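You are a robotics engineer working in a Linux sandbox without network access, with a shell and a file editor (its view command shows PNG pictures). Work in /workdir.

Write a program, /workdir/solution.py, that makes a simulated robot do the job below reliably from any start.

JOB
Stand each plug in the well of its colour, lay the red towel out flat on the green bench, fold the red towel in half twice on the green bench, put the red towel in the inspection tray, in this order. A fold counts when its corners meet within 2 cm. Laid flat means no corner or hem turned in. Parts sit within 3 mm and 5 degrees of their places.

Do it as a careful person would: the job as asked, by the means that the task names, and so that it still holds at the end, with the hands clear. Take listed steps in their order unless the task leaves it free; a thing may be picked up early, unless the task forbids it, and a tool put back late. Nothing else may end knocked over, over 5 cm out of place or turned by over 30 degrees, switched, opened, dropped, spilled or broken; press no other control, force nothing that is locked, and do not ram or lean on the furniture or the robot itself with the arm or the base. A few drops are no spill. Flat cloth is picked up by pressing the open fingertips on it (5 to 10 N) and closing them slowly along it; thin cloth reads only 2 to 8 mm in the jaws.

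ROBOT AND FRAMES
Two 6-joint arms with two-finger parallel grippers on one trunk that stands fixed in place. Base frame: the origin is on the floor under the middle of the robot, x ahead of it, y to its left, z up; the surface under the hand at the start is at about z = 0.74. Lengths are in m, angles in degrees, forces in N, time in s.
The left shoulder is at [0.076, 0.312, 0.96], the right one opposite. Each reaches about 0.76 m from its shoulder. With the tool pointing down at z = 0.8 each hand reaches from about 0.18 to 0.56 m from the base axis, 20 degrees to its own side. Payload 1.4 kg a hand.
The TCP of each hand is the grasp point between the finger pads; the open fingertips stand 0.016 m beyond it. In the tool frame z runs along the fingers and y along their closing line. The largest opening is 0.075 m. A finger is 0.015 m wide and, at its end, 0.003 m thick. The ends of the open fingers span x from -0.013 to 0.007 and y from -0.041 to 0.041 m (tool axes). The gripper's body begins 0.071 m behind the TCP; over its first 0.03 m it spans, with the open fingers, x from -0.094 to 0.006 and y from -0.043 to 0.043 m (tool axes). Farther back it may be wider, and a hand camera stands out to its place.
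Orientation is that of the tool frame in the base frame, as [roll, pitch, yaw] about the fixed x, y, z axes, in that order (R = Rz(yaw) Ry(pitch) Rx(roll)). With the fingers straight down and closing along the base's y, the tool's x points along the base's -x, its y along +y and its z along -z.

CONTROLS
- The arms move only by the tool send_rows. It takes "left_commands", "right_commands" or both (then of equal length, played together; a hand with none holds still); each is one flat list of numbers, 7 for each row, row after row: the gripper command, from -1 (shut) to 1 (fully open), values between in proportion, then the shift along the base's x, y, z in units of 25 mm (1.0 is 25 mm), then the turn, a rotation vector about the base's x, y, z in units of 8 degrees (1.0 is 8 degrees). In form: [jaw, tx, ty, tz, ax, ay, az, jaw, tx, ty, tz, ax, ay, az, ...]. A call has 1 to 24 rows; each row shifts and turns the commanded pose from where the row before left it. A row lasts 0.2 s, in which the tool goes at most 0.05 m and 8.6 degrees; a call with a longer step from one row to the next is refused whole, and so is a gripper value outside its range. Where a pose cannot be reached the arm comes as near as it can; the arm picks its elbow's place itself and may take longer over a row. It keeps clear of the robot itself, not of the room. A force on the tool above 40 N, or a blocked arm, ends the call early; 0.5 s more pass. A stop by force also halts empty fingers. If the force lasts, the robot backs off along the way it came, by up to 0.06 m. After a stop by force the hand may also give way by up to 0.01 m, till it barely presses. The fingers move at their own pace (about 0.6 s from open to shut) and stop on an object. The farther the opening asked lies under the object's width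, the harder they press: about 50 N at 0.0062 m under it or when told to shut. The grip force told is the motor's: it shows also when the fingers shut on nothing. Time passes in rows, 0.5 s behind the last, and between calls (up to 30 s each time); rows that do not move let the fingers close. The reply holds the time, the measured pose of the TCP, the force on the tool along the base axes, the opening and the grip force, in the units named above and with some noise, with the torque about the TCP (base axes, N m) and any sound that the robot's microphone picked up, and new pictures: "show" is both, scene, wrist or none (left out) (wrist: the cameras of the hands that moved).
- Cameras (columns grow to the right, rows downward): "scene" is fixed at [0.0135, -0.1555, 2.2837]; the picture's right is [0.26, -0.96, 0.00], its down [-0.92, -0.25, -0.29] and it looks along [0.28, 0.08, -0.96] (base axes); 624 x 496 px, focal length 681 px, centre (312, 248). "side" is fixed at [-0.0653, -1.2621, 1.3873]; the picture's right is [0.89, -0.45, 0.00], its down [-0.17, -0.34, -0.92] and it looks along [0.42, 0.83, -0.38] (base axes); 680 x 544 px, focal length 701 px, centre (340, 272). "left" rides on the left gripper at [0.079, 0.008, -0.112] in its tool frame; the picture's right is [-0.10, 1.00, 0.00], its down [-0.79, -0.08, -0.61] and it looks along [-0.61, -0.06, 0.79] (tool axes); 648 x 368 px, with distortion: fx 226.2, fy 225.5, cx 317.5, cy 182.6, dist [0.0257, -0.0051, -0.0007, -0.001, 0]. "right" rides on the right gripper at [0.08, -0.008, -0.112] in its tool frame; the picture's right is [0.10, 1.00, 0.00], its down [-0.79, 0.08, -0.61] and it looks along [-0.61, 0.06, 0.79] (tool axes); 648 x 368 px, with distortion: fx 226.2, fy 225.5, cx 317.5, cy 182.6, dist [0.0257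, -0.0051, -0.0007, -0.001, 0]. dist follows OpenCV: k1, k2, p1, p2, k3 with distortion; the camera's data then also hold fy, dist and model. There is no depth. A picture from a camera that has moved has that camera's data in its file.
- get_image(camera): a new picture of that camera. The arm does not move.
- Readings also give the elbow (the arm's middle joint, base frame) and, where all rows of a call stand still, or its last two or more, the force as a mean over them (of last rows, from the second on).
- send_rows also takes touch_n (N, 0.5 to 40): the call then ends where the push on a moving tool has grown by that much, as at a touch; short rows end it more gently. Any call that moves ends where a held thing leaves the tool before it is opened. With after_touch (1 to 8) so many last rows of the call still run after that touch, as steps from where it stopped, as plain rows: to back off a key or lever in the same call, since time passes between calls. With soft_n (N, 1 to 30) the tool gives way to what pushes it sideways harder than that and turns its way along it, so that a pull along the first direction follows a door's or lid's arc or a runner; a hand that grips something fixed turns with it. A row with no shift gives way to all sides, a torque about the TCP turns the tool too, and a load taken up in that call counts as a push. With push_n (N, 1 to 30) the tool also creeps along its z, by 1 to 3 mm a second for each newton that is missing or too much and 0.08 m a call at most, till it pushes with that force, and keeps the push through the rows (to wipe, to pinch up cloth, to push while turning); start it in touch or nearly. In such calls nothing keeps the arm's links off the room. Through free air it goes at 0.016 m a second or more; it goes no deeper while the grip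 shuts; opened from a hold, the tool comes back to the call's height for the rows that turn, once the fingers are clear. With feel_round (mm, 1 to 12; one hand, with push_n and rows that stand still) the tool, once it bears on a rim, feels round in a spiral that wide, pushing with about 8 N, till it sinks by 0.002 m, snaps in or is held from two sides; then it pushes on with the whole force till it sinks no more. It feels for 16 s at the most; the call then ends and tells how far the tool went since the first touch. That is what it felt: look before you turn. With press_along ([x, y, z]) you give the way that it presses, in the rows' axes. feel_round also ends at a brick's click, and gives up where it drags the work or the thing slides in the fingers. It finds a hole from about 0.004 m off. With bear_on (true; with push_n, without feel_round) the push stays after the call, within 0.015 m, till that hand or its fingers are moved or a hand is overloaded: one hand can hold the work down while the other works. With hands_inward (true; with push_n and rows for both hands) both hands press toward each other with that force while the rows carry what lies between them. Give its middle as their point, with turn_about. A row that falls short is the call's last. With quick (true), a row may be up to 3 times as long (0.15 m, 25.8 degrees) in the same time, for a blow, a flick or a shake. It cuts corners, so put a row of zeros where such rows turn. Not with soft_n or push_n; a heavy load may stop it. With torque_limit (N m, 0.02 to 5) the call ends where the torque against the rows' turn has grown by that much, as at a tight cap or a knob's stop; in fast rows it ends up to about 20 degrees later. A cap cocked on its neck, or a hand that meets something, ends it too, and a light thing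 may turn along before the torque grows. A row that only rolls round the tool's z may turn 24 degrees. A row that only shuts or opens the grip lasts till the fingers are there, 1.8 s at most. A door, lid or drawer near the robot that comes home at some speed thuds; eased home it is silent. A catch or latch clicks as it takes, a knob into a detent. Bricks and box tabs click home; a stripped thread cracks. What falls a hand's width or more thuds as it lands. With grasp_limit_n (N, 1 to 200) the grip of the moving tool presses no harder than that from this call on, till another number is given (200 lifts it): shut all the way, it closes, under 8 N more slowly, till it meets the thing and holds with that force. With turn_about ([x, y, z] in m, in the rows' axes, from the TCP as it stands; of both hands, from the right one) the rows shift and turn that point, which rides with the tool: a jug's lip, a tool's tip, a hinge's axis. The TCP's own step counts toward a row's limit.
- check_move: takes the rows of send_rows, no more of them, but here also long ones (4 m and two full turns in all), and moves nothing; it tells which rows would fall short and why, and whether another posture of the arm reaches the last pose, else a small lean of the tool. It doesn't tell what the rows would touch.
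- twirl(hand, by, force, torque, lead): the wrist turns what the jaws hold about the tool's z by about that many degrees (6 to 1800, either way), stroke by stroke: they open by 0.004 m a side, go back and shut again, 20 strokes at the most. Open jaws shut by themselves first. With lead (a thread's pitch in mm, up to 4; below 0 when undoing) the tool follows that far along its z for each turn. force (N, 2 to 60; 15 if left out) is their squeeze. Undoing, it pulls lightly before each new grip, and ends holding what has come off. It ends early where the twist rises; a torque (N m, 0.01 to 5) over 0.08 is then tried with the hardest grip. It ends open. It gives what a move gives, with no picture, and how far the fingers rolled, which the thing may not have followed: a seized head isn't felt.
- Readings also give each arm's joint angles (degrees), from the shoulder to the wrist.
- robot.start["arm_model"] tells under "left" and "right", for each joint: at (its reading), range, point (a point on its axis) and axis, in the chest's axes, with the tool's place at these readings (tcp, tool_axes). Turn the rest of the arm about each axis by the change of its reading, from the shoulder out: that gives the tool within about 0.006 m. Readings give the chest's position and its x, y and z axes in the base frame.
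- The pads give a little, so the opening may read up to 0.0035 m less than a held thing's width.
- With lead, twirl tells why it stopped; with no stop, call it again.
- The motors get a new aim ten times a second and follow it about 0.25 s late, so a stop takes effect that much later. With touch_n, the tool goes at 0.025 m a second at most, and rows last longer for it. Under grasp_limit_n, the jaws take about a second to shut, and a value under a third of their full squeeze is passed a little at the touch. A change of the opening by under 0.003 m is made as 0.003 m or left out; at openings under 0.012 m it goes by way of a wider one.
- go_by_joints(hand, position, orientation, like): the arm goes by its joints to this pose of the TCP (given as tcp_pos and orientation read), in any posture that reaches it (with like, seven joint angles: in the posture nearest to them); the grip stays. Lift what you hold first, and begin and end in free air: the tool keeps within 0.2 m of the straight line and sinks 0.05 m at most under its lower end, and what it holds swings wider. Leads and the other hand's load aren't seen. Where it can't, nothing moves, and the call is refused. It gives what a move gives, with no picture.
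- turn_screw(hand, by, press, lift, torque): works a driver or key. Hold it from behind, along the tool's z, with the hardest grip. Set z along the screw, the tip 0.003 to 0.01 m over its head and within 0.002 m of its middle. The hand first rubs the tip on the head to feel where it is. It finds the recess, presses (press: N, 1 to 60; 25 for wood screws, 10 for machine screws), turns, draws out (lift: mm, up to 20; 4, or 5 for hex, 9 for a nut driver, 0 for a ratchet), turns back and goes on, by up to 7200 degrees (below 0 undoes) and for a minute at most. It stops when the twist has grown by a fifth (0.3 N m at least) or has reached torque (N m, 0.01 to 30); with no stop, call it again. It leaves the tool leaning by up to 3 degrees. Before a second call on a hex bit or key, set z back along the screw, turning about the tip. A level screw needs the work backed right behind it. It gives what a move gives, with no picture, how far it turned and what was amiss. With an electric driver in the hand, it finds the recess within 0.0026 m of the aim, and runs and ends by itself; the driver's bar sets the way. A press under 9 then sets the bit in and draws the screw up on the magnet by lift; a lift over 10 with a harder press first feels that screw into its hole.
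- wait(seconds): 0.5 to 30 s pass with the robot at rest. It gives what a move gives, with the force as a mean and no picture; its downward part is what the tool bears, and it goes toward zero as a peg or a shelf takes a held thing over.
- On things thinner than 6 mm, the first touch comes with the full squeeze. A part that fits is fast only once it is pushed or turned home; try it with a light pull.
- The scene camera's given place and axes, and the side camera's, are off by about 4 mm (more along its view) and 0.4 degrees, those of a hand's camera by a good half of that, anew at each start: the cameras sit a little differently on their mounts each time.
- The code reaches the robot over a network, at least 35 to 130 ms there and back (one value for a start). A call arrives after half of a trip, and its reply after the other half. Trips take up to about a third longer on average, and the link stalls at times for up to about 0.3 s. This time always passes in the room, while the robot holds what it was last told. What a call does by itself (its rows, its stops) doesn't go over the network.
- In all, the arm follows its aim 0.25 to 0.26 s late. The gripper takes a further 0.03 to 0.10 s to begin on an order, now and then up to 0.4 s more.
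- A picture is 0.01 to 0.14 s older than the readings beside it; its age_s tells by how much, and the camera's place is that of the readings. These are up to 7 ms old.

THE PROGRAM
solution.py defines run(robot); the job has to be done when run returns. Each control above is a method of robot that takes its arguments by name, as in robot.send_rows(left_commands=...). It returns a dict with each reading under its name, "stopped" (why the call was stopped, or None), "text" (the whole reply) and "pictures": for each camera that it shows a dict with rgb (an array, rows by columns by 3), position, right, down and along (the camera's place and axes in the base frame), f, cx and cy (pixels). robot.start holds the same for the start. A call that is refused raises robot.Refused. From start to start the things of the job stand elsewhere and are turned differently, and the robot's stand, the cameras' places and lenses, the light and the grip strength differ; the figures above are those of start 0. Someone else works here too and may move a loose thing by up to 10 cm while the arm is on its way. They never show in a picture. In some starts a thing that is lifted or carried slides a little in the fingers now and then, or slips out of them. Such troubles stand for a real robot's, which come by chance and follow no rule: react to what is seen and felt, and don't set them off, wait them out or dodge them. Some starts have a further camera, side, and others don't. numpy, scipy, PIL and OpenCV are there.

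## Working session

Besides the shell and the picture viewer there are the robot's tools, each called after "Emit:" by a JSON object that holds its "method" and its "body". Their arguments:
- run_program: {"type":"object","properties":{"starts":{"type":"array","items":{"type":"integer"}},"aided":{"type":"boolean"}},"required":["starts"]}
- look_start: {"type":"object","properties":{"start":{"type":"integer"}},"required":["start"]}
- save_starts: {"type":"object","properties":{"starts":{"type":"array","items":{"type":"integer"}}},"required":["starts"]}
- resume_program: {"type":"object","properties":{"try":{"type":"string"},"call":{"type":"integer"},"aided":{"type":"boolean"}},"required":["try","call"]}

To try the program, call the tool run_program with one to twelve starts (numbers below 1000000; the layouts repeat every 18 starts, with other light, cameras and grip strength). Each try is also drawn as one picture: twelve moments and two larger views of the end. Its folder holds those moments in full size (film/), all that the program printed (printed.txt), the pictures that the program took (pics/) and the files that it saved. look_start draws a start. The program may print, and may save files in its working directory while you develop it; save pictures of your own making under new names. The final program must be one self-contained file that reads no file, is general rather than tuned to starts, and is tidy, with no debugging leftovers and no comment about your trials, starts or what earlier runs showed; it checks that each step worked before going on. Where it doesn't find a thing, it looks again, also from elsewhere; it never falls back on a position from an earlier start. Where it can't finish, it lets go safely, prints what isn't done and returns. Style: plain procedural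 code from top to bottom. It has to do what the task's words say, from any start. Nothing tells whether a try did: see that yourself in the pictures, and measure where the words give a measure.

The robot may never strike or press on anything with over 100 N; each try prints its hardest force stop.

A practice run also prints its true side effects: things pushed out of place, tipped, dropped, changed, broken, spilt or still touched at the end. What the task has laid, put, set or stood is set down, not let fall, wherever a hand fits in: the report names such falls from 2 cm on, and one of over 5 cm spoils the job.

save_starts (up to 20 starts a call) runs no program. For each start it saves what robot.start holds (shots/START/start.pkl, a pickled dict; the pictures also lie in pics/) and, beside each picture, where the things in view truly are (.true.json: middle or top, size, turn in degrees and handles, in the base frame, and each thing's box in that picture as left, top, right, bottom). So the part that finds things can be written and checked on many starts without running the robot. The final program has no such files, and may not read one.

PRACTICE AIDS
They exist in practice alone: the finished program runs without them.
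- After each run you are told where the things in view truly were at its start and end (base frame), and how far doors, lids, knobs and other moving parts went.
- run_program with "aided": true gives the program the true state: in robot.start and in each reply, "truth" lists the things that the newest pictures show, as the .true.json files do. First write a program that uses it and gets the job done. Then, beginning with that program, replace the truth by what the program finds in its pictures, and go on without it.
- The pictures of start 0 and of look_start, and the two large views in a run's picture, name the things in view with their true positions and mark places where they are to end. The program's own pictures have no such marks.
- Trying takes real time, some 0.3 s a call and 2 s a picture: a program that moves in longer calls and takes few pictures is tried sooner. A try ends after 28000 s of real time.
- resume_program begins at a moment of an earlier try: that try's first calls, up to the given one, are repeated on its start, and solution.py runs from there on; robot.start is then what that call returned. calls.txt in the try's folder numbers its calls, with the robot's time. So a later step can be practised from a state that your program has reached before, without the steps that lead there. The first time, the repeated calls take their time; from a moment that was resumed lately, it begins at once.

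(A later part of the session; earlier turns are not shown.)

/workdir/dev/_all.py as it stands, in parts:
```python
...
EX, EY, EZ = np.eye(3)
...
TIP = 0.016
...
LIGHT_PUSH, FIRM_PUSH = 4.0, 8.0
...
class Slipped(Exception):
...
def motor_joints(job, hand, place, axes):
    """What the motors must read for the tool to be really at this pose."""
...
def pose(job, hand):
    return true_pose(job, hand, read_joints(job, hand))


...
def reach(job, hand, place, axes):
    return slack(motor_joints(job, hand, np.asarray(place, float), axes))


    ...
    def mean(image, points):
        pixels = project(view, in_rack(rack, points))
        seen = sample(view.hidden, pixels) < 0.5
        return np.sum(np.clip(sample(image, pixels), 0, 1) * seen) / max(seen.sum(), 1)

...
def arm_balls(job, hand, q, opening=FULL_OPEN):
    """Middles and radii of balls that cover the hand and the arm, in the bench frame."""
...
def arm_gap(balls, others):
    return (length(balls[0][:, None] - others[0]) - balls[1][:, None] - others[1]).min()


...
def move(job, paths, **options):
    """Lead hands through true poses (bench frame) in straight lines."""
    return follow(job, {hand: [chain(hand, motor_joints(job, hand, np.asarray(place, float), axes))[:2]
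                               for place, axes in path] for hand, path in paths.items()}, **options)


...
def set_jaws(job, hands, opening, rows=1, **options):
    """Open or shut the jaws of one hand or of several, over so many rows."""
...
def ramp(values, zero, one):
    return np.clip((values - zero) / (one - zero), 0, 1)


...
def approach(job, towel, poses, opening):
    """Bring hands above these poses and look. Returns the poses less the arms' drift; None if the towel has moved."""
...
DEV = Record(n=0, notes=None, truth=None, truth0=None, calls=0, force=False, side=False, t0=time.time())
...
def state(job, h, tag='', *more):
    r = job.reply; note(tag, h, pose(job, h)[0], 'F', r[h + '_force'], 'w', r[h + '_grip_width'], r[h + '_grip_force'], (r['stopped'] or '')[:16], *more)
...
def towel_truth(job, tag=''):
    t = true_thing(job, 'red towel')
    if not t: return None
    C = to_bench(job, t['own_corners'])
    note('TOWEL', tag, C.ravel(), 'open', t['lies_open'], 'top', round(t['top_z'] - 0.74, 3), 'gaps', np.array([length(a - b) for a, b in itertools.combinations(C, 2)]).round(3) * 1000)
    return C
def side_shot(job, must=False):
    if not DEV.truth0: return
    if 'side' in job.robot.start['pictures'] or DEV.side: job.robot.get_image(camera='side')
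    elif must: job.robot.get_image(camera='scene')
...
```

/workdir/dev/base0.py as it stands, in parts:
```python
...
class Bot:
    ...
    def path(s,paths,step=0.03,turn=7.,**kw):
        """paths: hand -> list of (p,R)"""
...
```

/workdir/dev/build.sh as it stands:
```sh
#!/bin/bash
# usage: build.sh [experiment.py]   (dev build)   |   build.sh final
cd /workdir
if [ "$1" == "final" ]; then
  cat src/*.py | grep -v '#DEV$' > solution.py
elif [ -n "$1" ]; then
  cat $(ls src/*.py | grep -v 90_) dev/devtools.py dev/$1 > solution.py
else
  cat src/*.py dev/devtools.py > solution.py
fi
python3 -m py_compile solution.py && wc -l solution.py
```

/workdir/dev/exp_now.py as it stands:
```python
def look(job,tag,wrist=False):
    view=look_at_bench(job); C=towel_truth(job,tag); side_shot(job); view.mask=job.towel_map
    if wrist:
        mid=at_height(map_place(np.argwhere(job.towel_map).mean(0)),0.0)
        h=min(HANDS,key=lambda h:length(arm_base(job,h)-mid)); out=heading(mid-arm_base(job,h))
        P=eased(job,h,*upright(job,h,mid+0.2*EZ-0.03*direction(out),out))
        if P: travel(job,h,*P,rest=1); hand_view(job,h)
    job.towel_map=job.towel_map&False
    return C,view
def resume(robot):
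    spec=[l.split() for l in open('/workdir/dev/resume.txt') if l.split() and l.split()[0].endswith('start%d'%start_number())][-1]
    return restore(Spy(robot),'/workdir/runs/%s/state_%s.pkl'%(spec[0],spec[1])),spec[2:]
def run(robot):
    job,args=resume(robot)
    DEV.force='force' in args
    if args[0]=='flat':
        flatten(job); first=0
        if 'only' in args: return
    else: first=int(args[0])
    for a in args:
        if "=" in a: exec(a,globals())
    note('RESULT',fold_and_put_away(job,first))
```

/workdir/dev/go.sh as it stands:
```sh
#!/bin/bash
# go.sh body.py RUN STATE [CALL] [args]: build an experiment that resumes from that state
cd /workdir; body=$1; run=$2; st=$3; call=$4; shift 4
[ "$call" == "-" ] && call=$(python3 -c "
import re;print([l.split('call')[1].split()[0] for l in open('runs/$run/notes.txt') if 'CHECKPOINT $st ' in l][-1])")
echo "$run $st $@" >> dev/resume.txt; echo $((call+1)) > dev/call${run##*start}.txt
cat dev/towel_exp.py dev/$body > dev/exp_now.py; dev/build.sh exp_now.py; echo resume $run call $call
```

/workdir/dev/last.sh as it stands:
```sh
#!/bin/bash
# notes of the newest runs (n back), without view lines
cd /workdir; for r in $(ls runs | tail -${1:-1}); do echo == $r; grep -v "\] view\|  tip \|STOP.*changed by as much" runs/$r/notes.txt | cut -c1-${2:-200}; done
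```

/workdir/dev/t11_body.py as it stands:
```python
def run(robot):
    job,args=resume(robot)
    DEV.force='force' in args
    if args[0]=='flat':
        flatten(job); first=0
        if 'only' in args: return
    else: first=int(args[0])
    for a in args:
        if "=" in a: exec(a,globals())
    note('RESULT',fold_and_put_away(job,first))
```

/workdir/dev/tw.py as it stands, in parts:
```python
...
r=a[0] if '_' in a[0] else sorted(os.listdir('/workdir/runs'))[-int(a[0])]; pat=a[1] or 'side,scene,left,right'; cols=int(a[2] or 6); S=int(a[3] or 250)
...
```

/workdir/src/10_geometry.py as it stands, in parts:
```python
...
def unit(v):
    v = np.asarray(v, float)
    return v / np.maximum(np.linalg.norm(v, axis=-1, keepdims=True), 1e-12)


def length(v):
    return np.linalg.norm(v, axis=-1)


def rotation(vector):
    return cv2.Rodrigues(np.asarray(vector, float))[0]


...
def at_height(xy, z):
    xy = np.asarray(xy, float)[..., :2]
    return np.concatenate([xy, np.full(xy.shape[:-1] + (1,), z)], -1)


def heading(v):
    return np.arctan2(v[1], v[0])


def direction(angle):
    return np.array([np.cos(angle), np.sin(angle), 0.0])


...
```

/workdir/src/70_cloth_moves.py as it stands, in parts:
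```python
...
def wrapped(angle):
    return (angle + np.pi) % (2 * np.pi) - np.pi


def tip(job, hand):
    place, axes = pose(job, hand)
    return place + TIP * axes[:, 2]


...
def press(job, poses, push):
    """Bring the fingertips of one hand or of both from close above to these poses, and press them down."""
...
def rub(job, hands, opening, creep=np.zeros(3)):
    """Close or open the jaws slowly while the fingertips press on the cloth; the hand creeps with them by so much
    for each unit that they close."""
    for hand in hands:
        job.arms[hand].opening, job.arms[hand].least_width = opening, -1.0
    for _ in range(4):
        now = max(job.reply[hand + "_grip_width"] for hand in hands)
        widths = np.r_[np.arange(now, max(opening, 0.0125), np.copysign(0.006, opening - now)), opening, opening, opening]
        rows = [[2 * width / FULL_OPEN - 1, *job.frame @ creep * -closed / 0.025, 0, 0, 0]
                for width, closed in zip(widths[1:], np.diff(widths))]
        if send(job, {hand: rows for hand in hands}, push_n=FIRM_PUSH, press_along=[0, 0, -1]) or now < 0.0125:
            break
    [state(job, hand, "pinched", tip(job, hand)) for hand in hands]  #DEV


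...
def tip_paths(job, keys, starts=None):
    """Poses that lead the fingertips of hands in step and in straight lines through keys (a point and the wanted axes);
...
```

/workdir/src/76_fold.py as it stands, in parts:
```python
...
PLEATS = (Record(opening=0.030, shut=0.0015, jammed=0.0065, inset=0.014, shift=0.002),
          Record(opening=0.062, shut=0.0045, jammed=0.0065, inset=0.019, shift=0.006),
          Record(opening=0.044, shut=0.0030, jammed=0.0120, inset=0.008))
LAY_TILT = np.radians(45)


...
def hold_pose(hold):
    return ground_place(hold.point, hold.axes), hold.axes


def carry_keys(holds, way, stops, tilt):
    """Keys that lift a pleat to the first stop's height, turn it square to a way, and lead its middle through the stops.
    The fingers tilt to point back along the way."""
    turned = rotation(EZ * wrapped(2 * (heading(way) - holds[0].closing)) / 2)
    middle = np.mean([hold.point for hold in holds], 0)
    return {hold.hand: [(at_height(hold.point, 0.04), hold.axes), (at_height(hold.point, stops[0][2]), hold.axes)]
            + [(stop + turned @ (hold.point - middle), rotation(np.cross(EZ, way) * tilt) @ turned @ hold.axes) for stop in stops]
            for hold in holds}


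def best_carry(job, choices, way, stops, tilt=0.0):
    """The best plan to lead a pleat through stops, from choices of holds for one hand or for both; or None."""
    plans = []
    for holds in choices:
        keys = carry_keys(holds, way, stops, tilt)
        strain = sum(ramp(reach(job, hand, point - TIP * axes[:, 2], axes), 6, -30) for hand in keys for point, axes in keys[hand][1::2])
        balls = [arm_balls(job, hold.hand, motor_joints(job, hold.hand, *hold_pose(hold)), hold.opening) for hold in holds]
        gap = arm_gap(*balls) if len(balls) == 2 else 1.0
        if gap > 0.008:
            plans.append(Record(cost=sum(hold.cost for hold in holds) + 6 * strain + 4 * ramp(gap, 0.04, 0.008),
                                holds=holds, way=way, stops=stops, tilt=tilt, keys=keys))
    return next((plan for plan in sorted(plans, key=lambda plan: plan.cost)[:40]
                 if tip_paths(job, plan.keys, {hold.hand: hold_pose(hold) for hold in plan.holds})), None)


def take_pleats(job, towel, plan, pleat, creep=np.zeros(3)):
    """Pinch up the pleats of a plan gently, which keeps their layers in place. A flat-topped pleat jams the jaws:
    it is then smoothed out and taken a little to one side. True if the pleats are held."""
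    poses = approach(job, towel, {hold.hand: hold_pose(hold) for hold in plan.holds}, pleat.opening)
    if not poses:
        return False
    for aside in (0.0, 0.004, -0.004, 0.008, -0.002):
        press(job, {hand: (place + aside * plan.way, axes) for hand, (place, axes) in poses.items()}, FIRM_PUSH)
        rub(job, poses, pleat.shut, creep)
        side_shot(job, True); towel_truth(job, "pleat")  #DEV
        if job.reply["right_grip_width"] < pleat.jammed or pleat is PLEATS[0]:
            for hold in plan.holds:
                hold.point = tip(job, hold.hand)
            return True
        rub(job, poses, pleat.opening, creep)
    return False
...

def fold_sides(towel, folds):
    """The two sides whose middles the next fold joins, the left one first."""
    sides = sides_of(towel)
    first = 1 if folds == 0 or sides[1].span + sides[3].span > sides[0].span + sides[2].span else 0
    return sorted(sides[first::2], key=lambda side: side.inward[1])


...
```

```bash
cd /workdir; dev/last.sh 1 210; tail -5 runs/$(ls runs | tail -1)/printed.txt | cut -c1-200
```

```text
== 057_start5
[422] TOWEL look [ 0.004  0.093  0.006  0.005  0.101  0.001 -0.35   0.109  0.001 -0.347  0.102  0.001] open 0.5 top 0.015 gaps [  9. 354. 351. 355. 352.   8.]
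[423] CHECKPOINT f2 call 423 clock 692.8
[423] SHAPE 1 0.493 [172.047 172.156 354.057 355.76 ] 7.9167
[423] FOLD 1 (np.float64(9.73453161235184), [(array([-0.161,  0.251,  0.   ]), -92, 30), (array([-0.166,  0.117,  0.   ]), 88, 38)])
[426]   wrong 0.0
[429]   wrong 0.0
[436] pinched left [-0.159  0.248  0.019] F [-2.2, 1.3, 8.6] w 0.0088 34.6  [-0.159  0.24   0.005]
[436] pinched right [-0.164  0.12   0.017] F [-3.0, -1.5, 10.7] w 0.0104 33.8  [-0.164  0.131  0.005]
[437] TOWEL pleat [-0.02   0.095  0.007 -0.012  0.106  0.001 -0.325  0.112  0.001 -0.321  0.106  0.001] open 0.42 top 0.025 gaps [ 15. 306. 301. 313. 309.   7.]
[438] pinched left [-0.152  0.246  0.019] F [-1.0, 1.5, 10.0] w 0.0622 0.0  [-0.152  0.238  0.006]
[438] pinched right [-0.158  0.122  0.017] F [1.0, -0.3, 10.2] w 0.0617 0.0  [-0.157  0.133  0.005]
[448] STOP stopped in row 10 (left hand): the held thing left the tool; the commanded pose is now the measured one
[449] pinched left [-0.162  0.246  0.019] F [-1.0, 1.8, 10.5] w 0.0046 2.0  [-0.163  0.238  0.005]
[449] pinched right [-0.163  0.127  0.017] F [-2.5, -2.6, 7.8] w 0.0048 3.2  [-0.162  0.138  0.005]
[450] TOWEL pleat [-0.032  0.097  0.008 -0.02   0.11   0.001 -0.322  0.108  0.001 -0.317  0.102  0.001] open 0.41 top 0.032 gaps [ 19. 290. 285. 302. 297.   8.]
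[452]   carried left [-0.054  0.246  0.191] F [-0.1, 0.6, 1.0] w 0.0046 2.7  [-0.045  0.239  0.181] -37.473
[452]   carried right [-0.052  0.122  0.19 ] F [0.2, -0.3, 1.1] w 0.0041 0.1  [-0.043  0.131  0.181] -34.4383
[453] TOWEL carried [-0.031  0.203  0.001 -0.015  0.239  0.001 -0.119  0.218  0.001 -0.124  0.211  0.001] open 0.13 top 0.194 gaps [ 39.  89.  93. 106. 113.   9.]
    if lead(job, {hand: keys[hand][part] for hand in hands}, speed=0.08, rest=rest) or part.start:
       ~~~~^^^^^^^^^^^^^^^^^^^^^^^^^^^^^^^^^^^^^^^^^^^^^^^^^^^^^^^^^^^^^^^^^^^^^^^^
  File "solution.py", line 1684, in lead
    raise Trouble("the towel cannot be led that way")
<run_path>.Trouble: the towel cannot be led that way
```

```bash
cd /workdir; ls runs/057_start5/pics runs/057_start5/film; cat dev/tw.py; cat runs/057_start5/calls.txt | tail -22 | cut -c1-200
```

```text
runs/057_start5/film:
00_692s.png
01_692s.png
02_693s.png
03_693s.png
04_693s.png
05_693s.png
06_742s.png
07_742s.png
08_742s.png
09_742s.png
10_765s.png
11_765s.png

runs/057_start5/pics:
475_side.json
475_side.png
477_scene.json
477_scene.png
478_side.json
478_side.png
481_left.json
481_left.png
484_right.json
484_right.png
492_side.json
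492_side.png
506_side.json
506_side.png
509_side.json
509_side.png
# tw.py RUN [cams] [cols] [size] [first] [last]: crops round the red towel
import cv2,glob,sys,numpy as np,os
a=sys.argv[1:]+[None]*6
r=a[0] if '_' in a[0] else sorted(os.listdir('/workdir/runs'))[-int(a[0])]; pat=a[1] or 'side,scene,left,right'; cols=int(a[2] or 6); S=int(a[3] or 250)
fs=sorted((f for p in pat.split(',') for f in glob.glob(f'/workdir/runs/{r}/pics/*{p}.png') if '/000_' not in f),key=lambda f:int(os.path.basename(f).split('_')[0]))
fs=fs[int(a[4] or 0):int(a[5]) if a[5] else None]; ims=[]
for f in fs:
    i=cv2.imread(f); g=i.astype(np.float32); red=(g[...,2]-g[...,1]-np.abs(g[...,1]-g[...,0]))/(g.sum(2)+30)>0.13
    n,l,st,_=cv2.connectedComponentsWithStats(cv2.morphologyEx(red.astype(np.uint8),cv2.MORPH_CLOSE,np.ones((9,9))))
    if n>1:
        x,y,w,h,_=st[1+np.argmax(st[1:,4])]; s=max(w,h,150)*1.25; c=(x+w/2,y+h/2)
    else: s=max(i.shape[:2]); c=(i.shape[1]/2,i.shape[0]/2)
    k=S/s; o=cv2.warpAffine(cv2.GaussianBlur(i,(0,0),max(0.01,0.35/k if k<1 else 0.01)),np.array([[k,0,S/2-k*c[0]],[0,k,S/2-k*c[1]]]),(S,S),flags=cv2.INTER_CUBIC)
    cv2.putText(o,os.path.basename(f)[:-4],(2,12),0,0.45,(255,0,255),1); ims.append(o)
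cols=min(cols,len(ims)); out=np.zeros((-(-len(ims)//cols)*S,cols*S,3),np.uint8)
for k,i in enumerate(ims): out[k//cols*S:(k//cols+1)*S,k%cols*S:(k%cols+1)*S]=i
cv2.imwrite('/workdir/dev/a.png',out); print(len(ims))
432 707.9 s send_rows
433 708.8 s send_rows
434 710.1 s send_rows
435 711.5 s send_rows
436 715.0 s send_rows
437 715.1 s get_image
438 742.0 s send_rows
439 743.2 s send_rows
440 744.2 s send_rows
441 745.2 s send_rows
442 746.1 s send_rows
443 747.1 s send_rows
444 748.1 s send_rows
445 749.0 s send_rows
446 750.4 s send_rows
447 751.8 s send_rows
448 754.7 s send_rows
449 756.4 s send_rows
450 756.5 s get_image
451 761.9 s send_rows
452 765.1 s send_rows
453 765.1 s get_image
```

View /workdir/runs/057_start5/film.png

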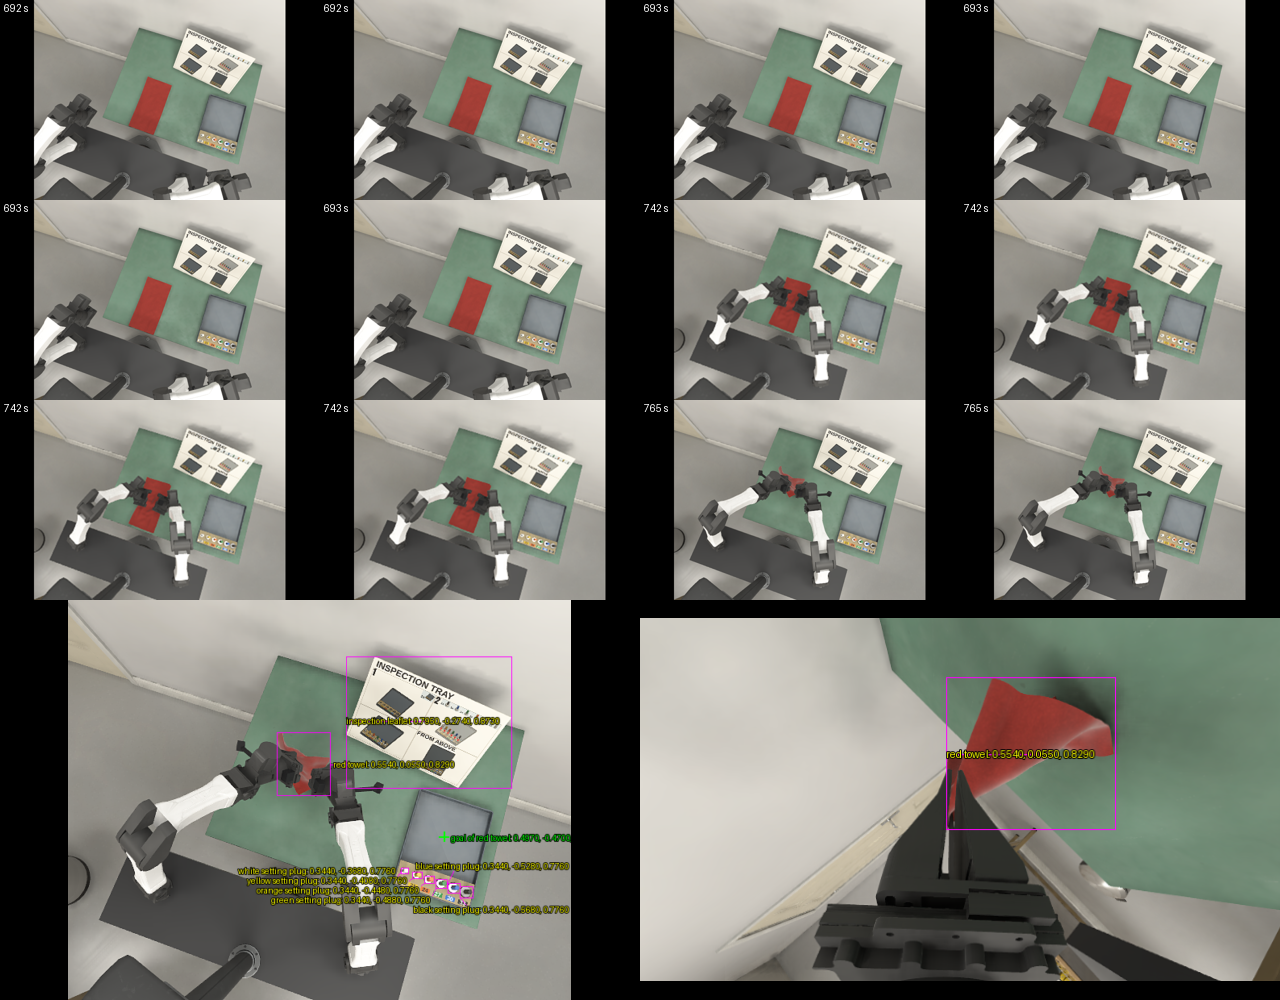

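```bash
cd /workdir; python3 dev/tw.py 1 side 4 330 2; sed -n '/^def settle/,/^def /p' src/62_plug_moves.py
```

```text
3
def settle(job, hand, place, axes):
    """Take out the last millimetres that friction leaves."""
    for _ in range(3):
        if length(pose(job, hand)[0] - place) < 0.0008:
            break
        move(job, {hand: [(place, axes)]}, rest=1)


def refit_plug(view, colour, plug):
```

View /workdir/dev/a.png

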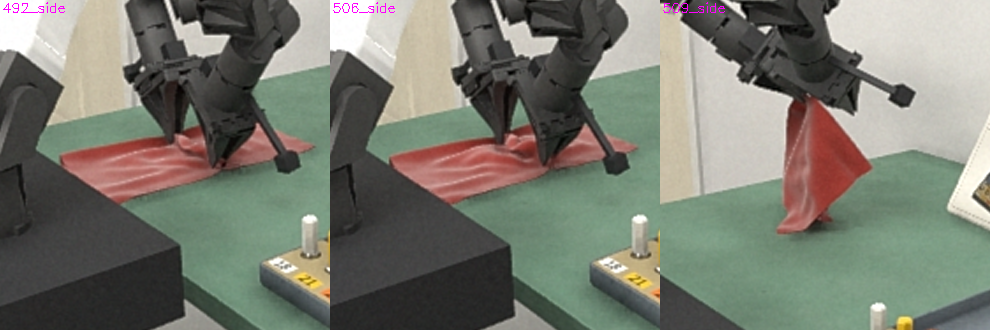

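```bash
cd /workdir; python3 - <<'E'
p='src/76_fold.py'; s=open(p).read()
a=s.index('def carry_keys'); b=s.index('def fold_sides')
s=s[:a]+'''def carry_keys(holds, way, stops, tilt):
    """Keys that lift a pleat to the first stop's height, turn it square to a way, and lead its middle through the stops.
    The fingers tilt to point back along the way. Two hands leave some slack between them."""
    turned = rotation(EZ * wrapped(2 * (heading(way) - holds[0].closing)) / 2)
    tips = [hold_pose(hold)[0] + TIP * hold.axes[:, 2] for hold in holds]
    middle, keys = np.mean(tips, 0), {}
    for hold, point in zip(holds, tips):
        aside = at_height(point - middle - SLACK / 2 * unit(point - middle), 0.0)
        keys[hold.hand] = [(at_height(middle + aside, height), hold.axes) for height in (0.04, stops[0][2])]
        keys[hold.hand] += [(stop + turned @ aside, rotation(np.cross(EZ, way) * tilt) @ turned @ hold.axes) for stop in stops]
    return keys


def best_carry(job, choices, way, stops, tilt=0.0):
    """The best plan to lead a pleat through stops, from choices of holds for one hand or for both; or None."""
    plans = []
    for holds in choices:
        keys = carry_keys(holds, way, stops, tilt)
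        strain = sum(ramp(reach(job, hand, point - TIP * axes[:, 2], axes), 6, -30) for hand in keys for point, axes in keys[hand][1::2])
        balls = [arm_balls(job, hold.hand, motor_joints(job, hold.hand, *hold_pose(hold)), hold.opening) for hold in holds]
        gap = arm_gap(*balls) if len(balls) == 2 else 1.0
        if gap > 0.008:
            plans.append(Record(cost=sum(hold.cost for hold in holds) + 6 * strain + 4 * ramp(gap, 0.04, 0.008),
                                holds=holds, way=way, keys=keys, starts={hold.hand: hold_pose(hold) for hold in holds}))
    for plan in sorted(plans, key=lambda plan: plan.cost)[:40]:
        plan.paths = tip_paths(job, plan.keys, plan.starts)
        if plan.paths:
            return plan
    return None


def take_pleats(job, towel, plan, pleat, creep=np.zeros(3)):
    """Pinch up the pleats of a plan gently, which keeps their layers in place. A flat-topped pleat jams the jaws:
    it is then smoothed out and taken a little to one side. True if the pleats are held."""
    poses = approach(job, towel, plan.starts, pleat.opening)
    if not poses:
        return False
    for aside in (0.0, 0.004, -0.004, 0.008, -0.002):
        press(job, {hand: (place + aside * plan.way, axes) for hand, (place, axes) in poses.items()}, FIRM_PUSH)
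        rub(job, poses, pleat.shut, creep)
        side_shot(job, True); towel_truth(job, "pleat")  #DEV
        if job.reply["right_grip_width"] < pleat.jammed or pleat is PLEATS[0]:
            return True
        rub(job, poses, pleat.opening, creep)
    return False


def pursue(job, paths, **options):
    """Lead hands along paths. A pleat that settles in the jaws stops the call as if it were lost; go on from there."""
    for _ in range(5):
        if move(job, paths, **options) or "left the tool" not in job.reply["stopped"]:
            return
        done = np.argmin(np.sum([[length(place - pose(job, hand)[0]) for place, _ in paths[hand]] for hand in paths], 0))
        paths = {hand: path[done:] for hand, path in paths.items()}


def carry(job, plan):
    """Lift the pleats that the hands hold, lead them along a plan's paths and let go."""
    hands, across = list(plan.paths), np.cross(EZ, direction(plan.holds[0].closing))
    offsets = {hand: (pose(job, hand)[0] - plan.starts[hand][0]) @ across * across for hand in hands}
    heights = np.array([place[2] + TIP * axes[2, 2] for place, axes in plan.paths[hands[0]]])
    top = np.flatnonzero(heights > heights.max() - 0.002)[-1] + 1
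    for part, rest in ((slice(top), 5), (slice(top, None), 1)):
        pursue(job, {hand: [(place + offsets[hand], axes) for place, axes in plan.paths[hand][part]] for hand in hands}, speed=0.08, rest=rest)
        [state(job, hand, "  carried", tip(job, hand), np.degrees(np.arcsin(pose(job, hand)[1][:, 2] @ plan.way))) for hand in hands]  #DEV
        side_shot(job, True); towel_truth(job, "carried")  #DEV
    set_jaws(job, hands, 0.016, rows=2)
    ends = {hand: pose(job, hand) for hand in hands}
    move(job, {hand: [(place + 0.02 * plan.way + up * EZ, axes) for up in (0.012, 0.07)] for hand, (place, axes) in ends.items()}, speed=0.06)


'''+s[b:]
s=s.replace("Record(opening=0.062, shut=0.0045, jammed=0.0065, inset=0.019","Record(opening=0.062, shut=0.0035, jammed=0.0065, inset=0.015").replace("LAY_TILT = np.radians(45)","LAY_TILT = np.radians(45)\nSLACK = 0.008")
open(p,'w').write(s)
p='src/70_cloth_moves.py'; s=open(p).read()
s=s.replace("np.copysign(0.006, opening - now)), opening, opening, opening]","0.015 if opening > now else -0.006), [opening] * (1 if opening > now else 3)]")
open(p,'w').write(s)
E
grep -n "^def unit" -A3 src/10_geometry.py; cat dev/t41.py; cd dev; time python3 t41.py 2>&1 | cut -c1-200 | head -40
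```

```text
5:def unit(v):
6-    v = np.asarray(v, float)
7-    return v / np.maximum(np.linalg.norm(v, axis=-1, keepdims=True), 1e-12)
8-
from t30 import *
import time,sys
def rect(mid,half,yaw=0.0):
    P=map_points(); Lc=(P-at_height(mid,0))@rotation(EZ*yaw); cov=np.all(np.abs(Lc[...,:2])<half,-1)
    border=cv2.findContours(cov.astype(np.uint8),cv2.RETR_EXTERNAL,cv2.CHAIN_APPROX_NONE)[0][0][:,0,::-1]
    return Record(covered=cov,points=P[cov],outline=at_height(map_place(border),0.0),middle=P[cov].mean(0),area=cov.sum()*CELL**2)
lean=lambda a:int(np.degrees(np.arccos(min(1,-a[2,2]))))
def ss(p): return p and (round(float(p.cost),1),[(h[0],int(np.degrees(wrapped(tool_yaw(P[0][1])))),int(np.degrees(wrapped(tool_yaw(P[-1][1])-tool_yaw(P[0][1])))),[lean(s[1]) for s in P[::max(1,len(P)//6)]],len(P)) for h,P in p.paths.items()])
def sc(job,p): return p and (round(float(p.cost),1),[(h.hand[0],int(np.degrees(wrapped(h.yaw))),[lean(eased(job,h.hand,*k)[1]) for k in p.keys[h.hand][::2]+p.keys[h.hand][-1:]]) for h in p.holds])
if __name__=='__main__':
  for st in map(int,sys.argv[1:]):
    job=fake_job(st); job.seated=set(COLOURS); H=towel_home(job); near=lay_lane(job,0.352)[1]; L=0.352; t=time.time()
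    end=np.array([max(between_arms(job)[0]+0.255,-0.29),H[1],0]); tl=lambda p: p and [[int(np.degrees(np.arcsin(eased(job,h,*k)[1][0,2]))) for k in p.keys[h][2::2]+p.keys[h][-1:]] for h in HANDS]
    p=plan_fold(job,rect(H,[L/2,L/2]),0); print(st,end,'F1',sc(job,p),tl(p))
    p=plan_turn(job,rect(end+0.07*EX,[L/4,L/2])); print('   turn',ss(p))
    if p:
        P=p.paths; d=P['left'][-1][0]+TIP*P['left'][-1][1][:,2]-P['right'][-1][0]-TIP*P['right'][-1][1][:,2]; yaw=heading(d)-np.pi/2
        p=plan_fold(job,rect(H-0.01*EX,[L/4,L/2],yaw),1); print('   F2',round(np.degrees(yaw)),sc(job,p),tl(p))
    print('   entry',ss(plan_entry(job,rect(end+0.06*EX,[L/4,L/4]))))
    print('   tray',sc(job,plan_tray(job,rect(in_rack(job.rack,[TRAY_AHEAD,TRAY_HALF+0.07+L/4,0]),[L/4,L/4]))),round(time.time()-t))
real	0m0.723s
user	0m0.710s
sys	0m0.117s
```

```bash
cd /workdir/dev; time python3 t41.py 5 17 2>&1 | cut -c1-200 | head -40; cd ..; dev/go.sh t11_body.py 039_start5 f2 420 2 force
```

```text
5 [-0.28   0.187  0.   ] F1 (0.8, [('l', -89, [0, 45, 45, 45, 38]), ('r', 90, [0, 45, 45, 45, 37])]) [[45, 45, 45, 38], [45, 45, 45, 37]]
   turn (2.8, [('l', 30, -87, [0, 0, 1, 9, 14, 18, 22], 20), ('r', 29, -90, [0, 0, 0, 0, 0, 0, 0], 20)])
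   F2 -90 (8.4, [('l', -90, [29, 52, 52, 49, 46]), ('r', 90, [29, 52, 52, 49, 44])]) [[37, 37, 34, 31], [37, 37, 34, 32]]
   entry (0.0, [('r', 0, 90, [0, 0, 0, 0, 0, 0], 24)])
   tray (0.5, [('r', 0, [11, 11, 11, 11, 11])]) 2
17 [-0.29   0.127  0.   ] F1 (3.3, [('l', 90, [0, 45, 45, 45, 45]), ('r', -89, [0, 45, 45, 45, 45])]) [[45, 45, 45, 45], [45, 45, 45, 45]]
   turn (2.5, [('l', 0, -70, [0, 0, 3, 11, 17, 22, 27, 30], 16), ('r', 0, -75, [0, 0, 0, 0, 0, 0, 0, 0], 16)])
   F2 -75 (11.7, [('l', -74, [21, 49, 49, 49, 49]), ('r', 105, [38, 56, 56, 56, 53])]) [[40, 40, 40, 40], [33, 33, 33, 31]]
   entry (0.9, [('r', 0, 89, [3, 7, 7, 7, 11, 11, 11, 11, 7], 17)])
   tray (1.6, [('r', 0, [21, 21, 21, 21, 21])]) 2
2435 solution.py
resume 039_start5 call 420
real	0m5.681s
user	0m5.700s
sys	0m0.180s
```

Emit:
{"method": "resume_program", "body": {"try": "039_start5", "call": 420, "aided": true}}

```text
start 5: the program ran to its end; ended at 827 s after 83 calls; force stops 0; side effects: none; picture: runs/058_start5/film.png
truly, at the start (base frame, m): white setting plug middle [0.359, 0.187, 0.768], turned -33.0 degrees; yellow setting plug middle [0.316, 0.2, 0.768], turned -112.0 degrees; orange setting plug middle [0.542, 0.149, 0.768], turned 27.0 degrees; green setting plug middle [0.463, 0.13, 0.768], turned -95.0 degrees; blue setting plug middle [0.477, 0.247, 0.768], turned -91.0 degrees; black setting plug middle [0.356, 0.131, 0.768], turned -125.0 degrees; red towel middle [0.462, -0.087, 0.76], its own corners [[0.484, -0.096, 0.741], [0.523, -0.2, 0.755], [0.392, -0.033, 0.741], [0.467, 0.024, 0.741]], 21% lying open; green bench top [0.598, -0.18, 0.74], turned -90.0 degrees; inspection tray top [0.497, -0.47, 0.744], turned -90.0 degrees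; inspection tray middle [0.458, -0.47, 0.752], turned -90.0 degrees
truly, at the end (base frame, m): white setting plug middle [0.344, -0.368, 0.776], turned -136.0 degrees; yellow setting plug middle [0.344, -0.408, 0.776], turned -105.0 degrees; orange setting plug middle [0.344, -0.448, 0.776], turned -92.0 degrees; green setting plug middle [0.344, -0.488, 0.776], turned 58.0 degrees; blue setting plug middle [0.344, -0.528, 0.776], turned 134.0 degrees; black setting plug middle [0.344, -0.568, 0.776], turned -46.0 degrees; red towel middle [0.494, -0.451, 0.749], its own corners [[0.582, -0.387, 0.754], [0.545, -0.352, 0.749], [0.582, -0.355, 0.753], [0.586, -0.364, 0.751]], 28% lying open; green bench top [0.598, -0.18, 0.74], turned -90.0 degrees; inspection tray top [0.497, -0.47, 0.744], turned -90.0 degrees; inspection tray middle [0.458, -0.47, 0.752], turned -90.0 degrees
```

```bash
cd /workdir; dev/last.sh 1 210; tail -5 runs/$(ls runs | tail -1)/printed.txt | cut -c1-200
```

```text
== 058_start5
[422] TOWEL look [ 0.004  0.093  0.006  0.005  0.101  0.001 -0.35   0.109  0.001 -0.347  0.102  0.001] open 0.5 top 0.015 gaps [  9. 354. 351. 355. 352.   8.]
[423] CHECKPOINT f2 call 423 clock 692.8
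[423] SHAPE 1 0.493 [172.047 172.156 354.057 355.76 ] 7.9167
[423] FOLD 1 (np.float64(8.96293690995355), [(array([-0.161,  0.255,  0.   ]), -92, 22), (array([-0.166,  0.113,  0.   ]), 88, 38)])
[426]   wrong 0.0
[429]   wrong 0.0
[436] STOP stopped in row 11 (left hand): the held thing left the tool; the commanded pose is now the measured one
[437] STOP stopped in row 2 (left hand): the held thing left the tool; the commanded pose is now the measured one
[437] pinched left [-0.156  0.251  0.021] F [0.4, 0.1, 2.1] w 0.0043 2.5 stopped in row 2 [-0.156  0.244  0.006]
[437] pinched right [-0.162  0.119  0.019] F [-0.5, -0.6, 1.5] w 0.0088 32.1 stopped in row 2 [-0.161  0.13   0.007]
[438] TOWEL pleat [-0.02   0.093  0.007 -0.013  0.104  0.001 -0.321  0.11   0.001 -0.317  0.104  0.001] open 0.42 top 0.027 gaps [ 14. 302. 297. 308. 304.   7.]
[439] pinched left [-0.15   0.248  0.02 ] F [3.1, 1.8, 11.5] w 0.0621 0.1  [-0.15   0.241  0.005]
[439] pinched right [-0.158  0.123  0.017] F [0.0, -0.5, 7.3] w 0.0617 0.0  [-0.158  0.134  0.005]
[446] STOP stopped in row 10 (left hand): the held thing left the tool; the commanded pose is now the measured one
[447] pinched left [-0.162  0.25   0.019] F [-3.2, 1.4, 8.9] w 0.0039 3.7  [-0.162  0.244  0.004]
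[447] pinched right [-0.164  0.122  0.017] F [-2.8, -1.4, 8.7] w 0.0037 36.6  [-0.164  0.133  0.005]
[448] TOWEL pleat [-0.038  0.097  0.007 -0.022  0.115  0.001 -0.313  0.105  0.001 -0.309  0.1    0.001] open 0.4 top 0.032 gaps [ 25. 275. 271. 291. 287.   6.]
[450]   carried left [-0.052  0.252  0.193] F [-0.1, 0.4, -0.1] w 0.0037 3.1  [-0.042  0.246  0.182] -40.7265
[450]   carried right [-0.054  0.124  0.188] F [0.5, 0.4, -0.8] w 0.0036 35.4  [-0.045  0.133  0.179] -34.1929
[451] TOWEL carried [-0.026  0.119  0.042 -0.04   0.137  0.029 -0.046  0.105  0.027 -0.051  0.102  0.033] open 0.08 top 0.196 gaps [26. 29. 32. 33. 37.  8.]
[453]   carried left [-0.288  0.247  0.024] F [0.5, 0.3, -1.9] w 0.0039 3.4  [-0.278  0.242  0.012] -36.047
[453]   carried right [-0.281  0.129  0.026] F [1.5, 0.5, -1.3] w 0.0036 36.3  [-0.274  0.139  0.015] -26.7784
[454] TOWEL carried [-0.139  0.109  0.01  -0.123  0.135  0.005 -0.13   0.099  0.007 -0.139  0.096  0.007] open 0.24 top 0.034 gaps [31. 14. 13. 37. 42.  9.]
[462] TOWEL look [-0.136  0.11   0.01  -0.12   0.136  0.005 -0.126  0.1    0.008 -0.136  0.096  0.007] open 0.27 top 0.023 gaps [31. 14. 14. 37. 43. 11.]
[463] CHECKPOINT f3 call 463 clock 763.4
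[463] SHAPE 2 0.253 [165.215 177.419 179.748 194.032] 21.6598
[466]   wrong 0.0
[472] slide 0.0 {'right': np.float64(0.002468654363056891)}
[474] slid right [-0.099 -0.01   0.019] F [3.1, 3.1, 5.1] w 0.0702 0.0 
[479] TOWEL look [-0.022  0.067  0.01  -0.047  0.082  0.005 -0.012  0.077  0.008 -0.008  0.068  0.007] open 0.27 top 0.024 gaps [30. 14. 14. 35. 41. 10.]
[480] CHECKPOINT f4 call 480 clock 793.2
[480] SHAPE 2 0.258 [165.738 178.304 183.584 194.953] 22.3517
[483]   wrong 0.0
[490] pinched right [-0.101 -0.078  0.017] F [-2.5, -2.4, 7.9] w 0.0036 5.2  [-0.101 -0.078  0.001]
[491] TOWEL pleat [-0.022  0.057  0.01  -0.049  0.078  0.005 -0.012  0.073  0.008 -0.009  0.063  0.007] open 0.25 top 0.035 gaps [35. 19. 15. 37. 43. 10.]
[492] STOP stopped in row 4 (right hand): the held thing left the tool; the commanded pose is now the measured one
[493]   carried right [-0.103 -0.256  0.086] F [0.6, -1.0, 0.1] w 0.0027 0.7  [-0.102 -0.256  0.07 ] 1.1453
[494] TOWEL carried [-0.017 -0.121  0.011 -0.052 -0.091  0.005 -0.016 -0.094  0.006 -0.011 -0.104  0.007] open 0.25 top 0.082 gaps [46. 27. 18. 36. 43. 11.]
[495]   carried right [-0.104 -0.356  0.033] F [2.7, -0.5, 0.3] w 0.0027 0.8  [-0.102 -0.357  0.018] 3.7962
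[496] TOWEL carried [-0.016 -0.207  0.014 -0.053 -0.172  0.009 -0.016 -0.175  0.013 -0.012 -0.184  0.011] open 0.27 top 0.03 gaps [51. 32. 24. 37. 43. 10.]
[502] TOWEL look [-0.016 -0.207  0.014 -0.053 -0.172  0.009 -0.016 -0.175  0.013 -0.012 -0.184  0.011] open 0.28 top 0.03 gaps [51. 32. 24. 37. 43. 10.]
[503] CHECKPOINT end call 503 clock 826.8
[503] SHAPE 2 0.276 [170.189 188.028 191.788 197.478] 18.1393
[503] RESULT False
```

```bash
cd /workdir; for r in 050 051; do grep -v "\] view\|  tip \|STOP.*changed by as much" runs/${r}_start5/notes.txt | cut -c1-190; done; cat dev/t14_body.py | head -70; python3 dev/tw.py 050_start5 side 6 250 1 7; cp dev/a.png /tmp/r1.png; python3 dev/tw.py 051_start5 side 6 250 1 7; python3 -c "
import cv2,numpy as np
R=[cv2.imread('/tmp/r1.png'),cv2.imread('dev/a.png')]; w=max(r.shape[1] for r in R)
cv2.imwrite('dev/a.png',np.vstack([np.pad(r,((0,0),(0,w-r.shape[1]),(0,0))) for r in R]))"
```

```text
[425]   wrong 0.0
[431] slide 0.8378 {'left': np.float64(0.0029079850016679593)}
[432] slid left [-0.149  0.188  0.023] F [-1.3, -0.2, 8.3] w 0.0704 0.1 
[437] TOWEL look [ 0.016  0.087  0.007  0.017  0.095  0.001 -0.336  0.122  0.001 -0.334  0.116  0.001] open 0.5 top 0.015 gaps [ 10. 354. 351. 354. 352.   6.]
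[438] CHECKPOINT c0 call 438 clock 713.9
[438] plan 15.9774 [(array([-0.313,  0.271,  0.   ]), -94, array([-0.039, -0.498, -0.866])), (array([-0.323,  0.133,  0.   ]), 86, array([ 0.048,  0.614, -0.788]))] [0.003 0.177 0.014]
[452] shut left [-0.293  0.265  0.019] F [-3.6, 1.0, 9.3] w 0.0026 34.9 
[452] shut right [-0.301  0.137  0.017] F [-2.5, -1.3, 8.9] w 0.0024 35.5 
[453] TOWEL shut [ 0.012  0.09   0.006  0.013  0.097  0.001 -0.312  0.131  0.001 -0.309  0.131  0.001] open 0.45 top 0.025 gaps [  9. 327. 324. 327. 324.   3.]
[456] top left [-0.144  0.255  0.135] F [-4.3, -0.6, -0.5] w 0.0026 35.2 
[456] top right [-0.153  0.119  0.132] F [-2.7, 1.1, -1.5] w 0.002 34.4 
[457] TOWEL top [ 0.012  0.089  0.007  0.013  0.097  0.001 -0.167  0.116  0.121 -0.154  0.106  0.118] open 0.3 top 0.134 gaps [ 10. 214. 200. 217. 204.  17.]
[458] laid left [0.002 0.244 0.028] F [1.1, -1.8, 1.5] w 0.0024 35.0 
[458] laid right [-0.002  0.112  0.029] F [-4.8, -0.3, 1.6] w 0.0022 34.5 
[459] TOWEL laid [ 0.012  0.089  0.003  0.013  0.097  0.001 -0.015  0.109  0.019 -0.004  0.099  0.016] open 0.24 top 0.029 gaps [ 8. 37. 23. 35. 23. 15.]
[462] TOWEL end [0.012 0.09  0.002 0.013 0.098 0.001 0.016 0.106 0.029 0.04  0.102 0.016] open 0.27 top 0.035 gaps [ 8. 32. 34. 29. 31. 28.]
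[422] plan 6.1276 0.0452 [(array([0.003, 0.262, 0.   ]), -2, array([ 0.5  , -0.018, -0.866])), (array([-0.003,  0.104,  0.   ]), -2, array([ 0.5  , -0.018, -0.866]))]
[436] shut left [0.011 0.24  0.018] F [0.9, -0.3, 8.5] w 0.002 35.4  [0.02  0.239 0.004]
[436] shut right [0.006 0.123 0.016] F [-0.6, 0.3, 7.3] w 0.0022 35.7  [0.015 0.124 0.003]
[437] TOWEL shut [ 0.015  0.12   0.008  0.021  0.112  0.    -0.335  0.103  0.001 -0.321  0.091  0.001] open 0.48 top 0.021 gaps [ 13. 350. 337. 356. 343.  18.]
[441] top left [-0.179  0.253  0.134] F [3.0, -1.3, 0.1] w 0.002 35.1 
[441] top right [-0.184  0.119  0.133] F [3.2, 2.3, -1.3] w 0.0022 35.5 
[442] TOWEL top [-0.182  0.119  0.119 -0.118  0.257  0.001 -0.336  0.103  0.001 -0.322  0.091  0.001] open 0.29 top 0.14 gaps [193. 195. 185. 267. 263.  18.]
[443] laid left [-0.333  0.253  0.028] F [-0.3, 0.5, 2.4] w 0.002 35.0  [-0.337  0.249  0.013] [-0.337  0.25   0.01 ]
[443] laid right [-0.335  0.126  0.028] F [-0.4, -0.3, 0.8] w 0.0022 35.7  [-0.339  0.13   0.013] [-0.34   0.129  0.01 ]
[444] TOWEL laid [-0.338  0.126  0.015 -0.218  0.256  0.017 -0.338  0.103  0.001 -0.324  0.09   0.001] open 0.23 top 0.041 gaps [177.  27.  41. 195. 198.  19.]
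[449] TOWEL end [-0.366  0.125 -0.086 -0.223  0.264  0.014 -0.348  0.115  0.001 -0.335  0.101  0.001] open 0.23 top 0.023 gaps [223.  89.  95. 195. 198.  19.]
[452] TOWEL look [-0.365  0.125 -0.086 -0.223  0.264  0.014 -0.348  0.115  0.001 -0.335  0.101  0.001] open 0.23 top 0.023 gaps [222.  89.  95. 195. 198.  19.]
[453] SHAPE 2 0.221 [146.797 153.438 182.525 198.797] 22.3292
[453] CHECKPOINT q call 453 clock 734.3
[456]   wrong 0.6
[459] slide 0.0 {'left': np.float64(0.004747056135500652)}
[460] slid left [-0.243  0.211  0.021] F [-2.2, 0.8, 4.9] w 0.0697 0.1 
[465] TOWEL look [-0.38   0.144 -0.047 -0.162  0.232  0.014 -0.316  0.113  0.001 -0.307  0.097  0.001] open 0.29 top 0.029 gaps [243.  86.  99. 195. 199.  18.]
[466] SHAPE 2 0.277 [153.587 190.487 200.918 207.206] 23.2214
def shots(job,tag,wrist=False):
    side_shot(job,True); towel_truth(job,tag)
    if wrist: [job.robot.get_image(camera=h) for h in HANDS]
def corner_fold_plan(job,towel,g):
    around=surroundings(job); C=four_corners(towel)
    k=int(np.argmax([c.meeting[0]+d.meeting[0] for c,d in zip(C,C[1:]+C[:1])])); fr,fl,nl,nr=[C[(k+i)%4].meeting for i in range(4)]
    op=g('op',38)/1000; ang=np.radians(g('ang',0)); a=g('a',8)/1000; per={}; goals={}; closings={}
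    for hand,(c,mate,low,lowmate),b in zip(HANDS,((fl,fr,nl,nr),(fr,fl,nr,nl)),(g('bl',24)/1000,g('br',28)/1000)):
        u,v=unit(low-c),unit(mate-c); closings[hand]=closing=np.cos(ang)*v+np.sin(ang)*u
        per[hand]=pleat_holds(job,around,hand,c+a*u+b*v-closing*op/2,closing,op)
        goals[hand]=c+a*u+b*v,low-(a+g('short',0)/1000)*u+b*unit(lowmate-low)
    plans=[]; mid=(goals['left'][0]+goals['right'][0])/2
    for holds in itertools.product(*per.values()):
        keys={}
        for h in holds:
            s,e=goals[h.hand]; lean0=np.arccos(-h.axes[2,2]); splay=rotation(np.cross(unit(mid-s),EZ)*np.radians(g('splay',14)))
            keys[h.hand]=[(at_height(s,0.03),splay@h.axes)]+[(at_height(s+(e-s)*(1-np.cos(t))/2,g('z',10)/1000+g('H',120)/1000*np.sin(t)),splay@tool_axes(h.yaw,np.interp(t,[0.4,2.7],[lean0*np.sign(direction(h.yaw)@h.axes[:,2]),np.radians(g('endlean',-12))]))) for t in np.radians([25,50,70,90,110,130,155,180])]
        gap=arm_gap(*[arm_balls(job,h.hand,motor_joints(job,h.hand,*hold_pose(h)),op) for h in holds])
        if gap>0.008: plans.append(Record(cost=sum(h.cost for h in holds)+8*ramp(gap,0.04,0.012),holds=holds,keys=keys,closings=closings,gap=gap))
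    return next((p for p in sorted(plans,key=lambda p:p.cost)[:30] if tip_paths(job,p.keys,{h.hand:hold_pose(h) for h in p.holds})),None)
def run(robot):
    job,args=resume(robot); A=dict(a.split('=') for a in args); g=lambda k,d: float(A.get(k,d))
    towel=towel_in(scene_view(job)); plan=corner_fold_plan(job,towel,g); op=g('op',38)/1000; push=g('push',8)
    note('plan',plan.cost,plan.gap,[(h.point,round(np.degrees(wrapped(h.yaw))),h.axes[:,2]) for h in plan.holds])
    poses={}; mid=(plan.holds[0].point+plan.holds[1].point)/2
    for hold in plan.holds:
        place,axes=hold_pose(hold); axes=rotation(np.cross(plan.closings[hold.hand],EZ)*g('dip',0.07))@axes; place=ground_place(hold.point,axes); job.arms[hold.hand].opening=op
        travel(job,hold.hand,place+0.06*EZ+0.03*unit(place-mid)*[0,1,0],axes,beside=bool(poses),rest=1)
        poses[hold.hand]=place-at_height(drift(job,hold.hand,hand_view(job,hold.hand)),0.0),axes
    press(job,poses,push)
    widths=np.r_[np.arange(op,0.008,-g('step',6)/1000),0,0]
    send(job,{h:[[2*w/FULL_OPEN-1,*job.frame@plan.closings[h]*g('creep',0.5)*-c/0.025,0,0,0] for w,c in zip(widths[1:],np.diff(widths))] for h in HANDS},push_n=push,press_along=[0,0,-1])
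    set_jaws(job,HANDS,0.0,grasp_limit_n=g('grip',40)); [state(job,h,'shut',tip(job,h)) for h in HANDS]
    shots(job,'shut',True); keys=plan.keys
    lead(job,{h:keys[h][:5] for h in HANDS},speed=0.08,rest=1); [state(job,h,'top') for h in HANDS]; shots(job,'top')
    lead(job,{h:keys[h][5:] for h in HANDS},speed=0.08,rest=1); [state(job,h,'laid',tip(job,h),keys[h][-1][0]) for h in HANDS]; shots(job,'laid',True)
    set_jaws(job,HANDS,g('rel',20)/1000,rows=2); ends={h:pose(job,h) for h in HANDS}
    out={h:plan.closings[h]*[1,-1,0] for h in HANDS}
    move(job,{h:[(p+g('wipe',25)/1000*out[h]+r*EZ,a) for r in (0.003,0.10)] for h,(p,a) in ends.items()},speed=0.06); shots(job,'end')
    if g('comb',1):
        towel=find_towel(job); has_shape(towel,2); checkpoint(job,'q')
        plans=[plan_comb(job,towel,[h],g('over',40)/1000,[]) for h in HANDS]
        slide(job,towel,min(filter(None,plans),key=lambda p:p.cost)); let_go(job); towel=find_towel(job); has_shape(towel,2)
5
6
```

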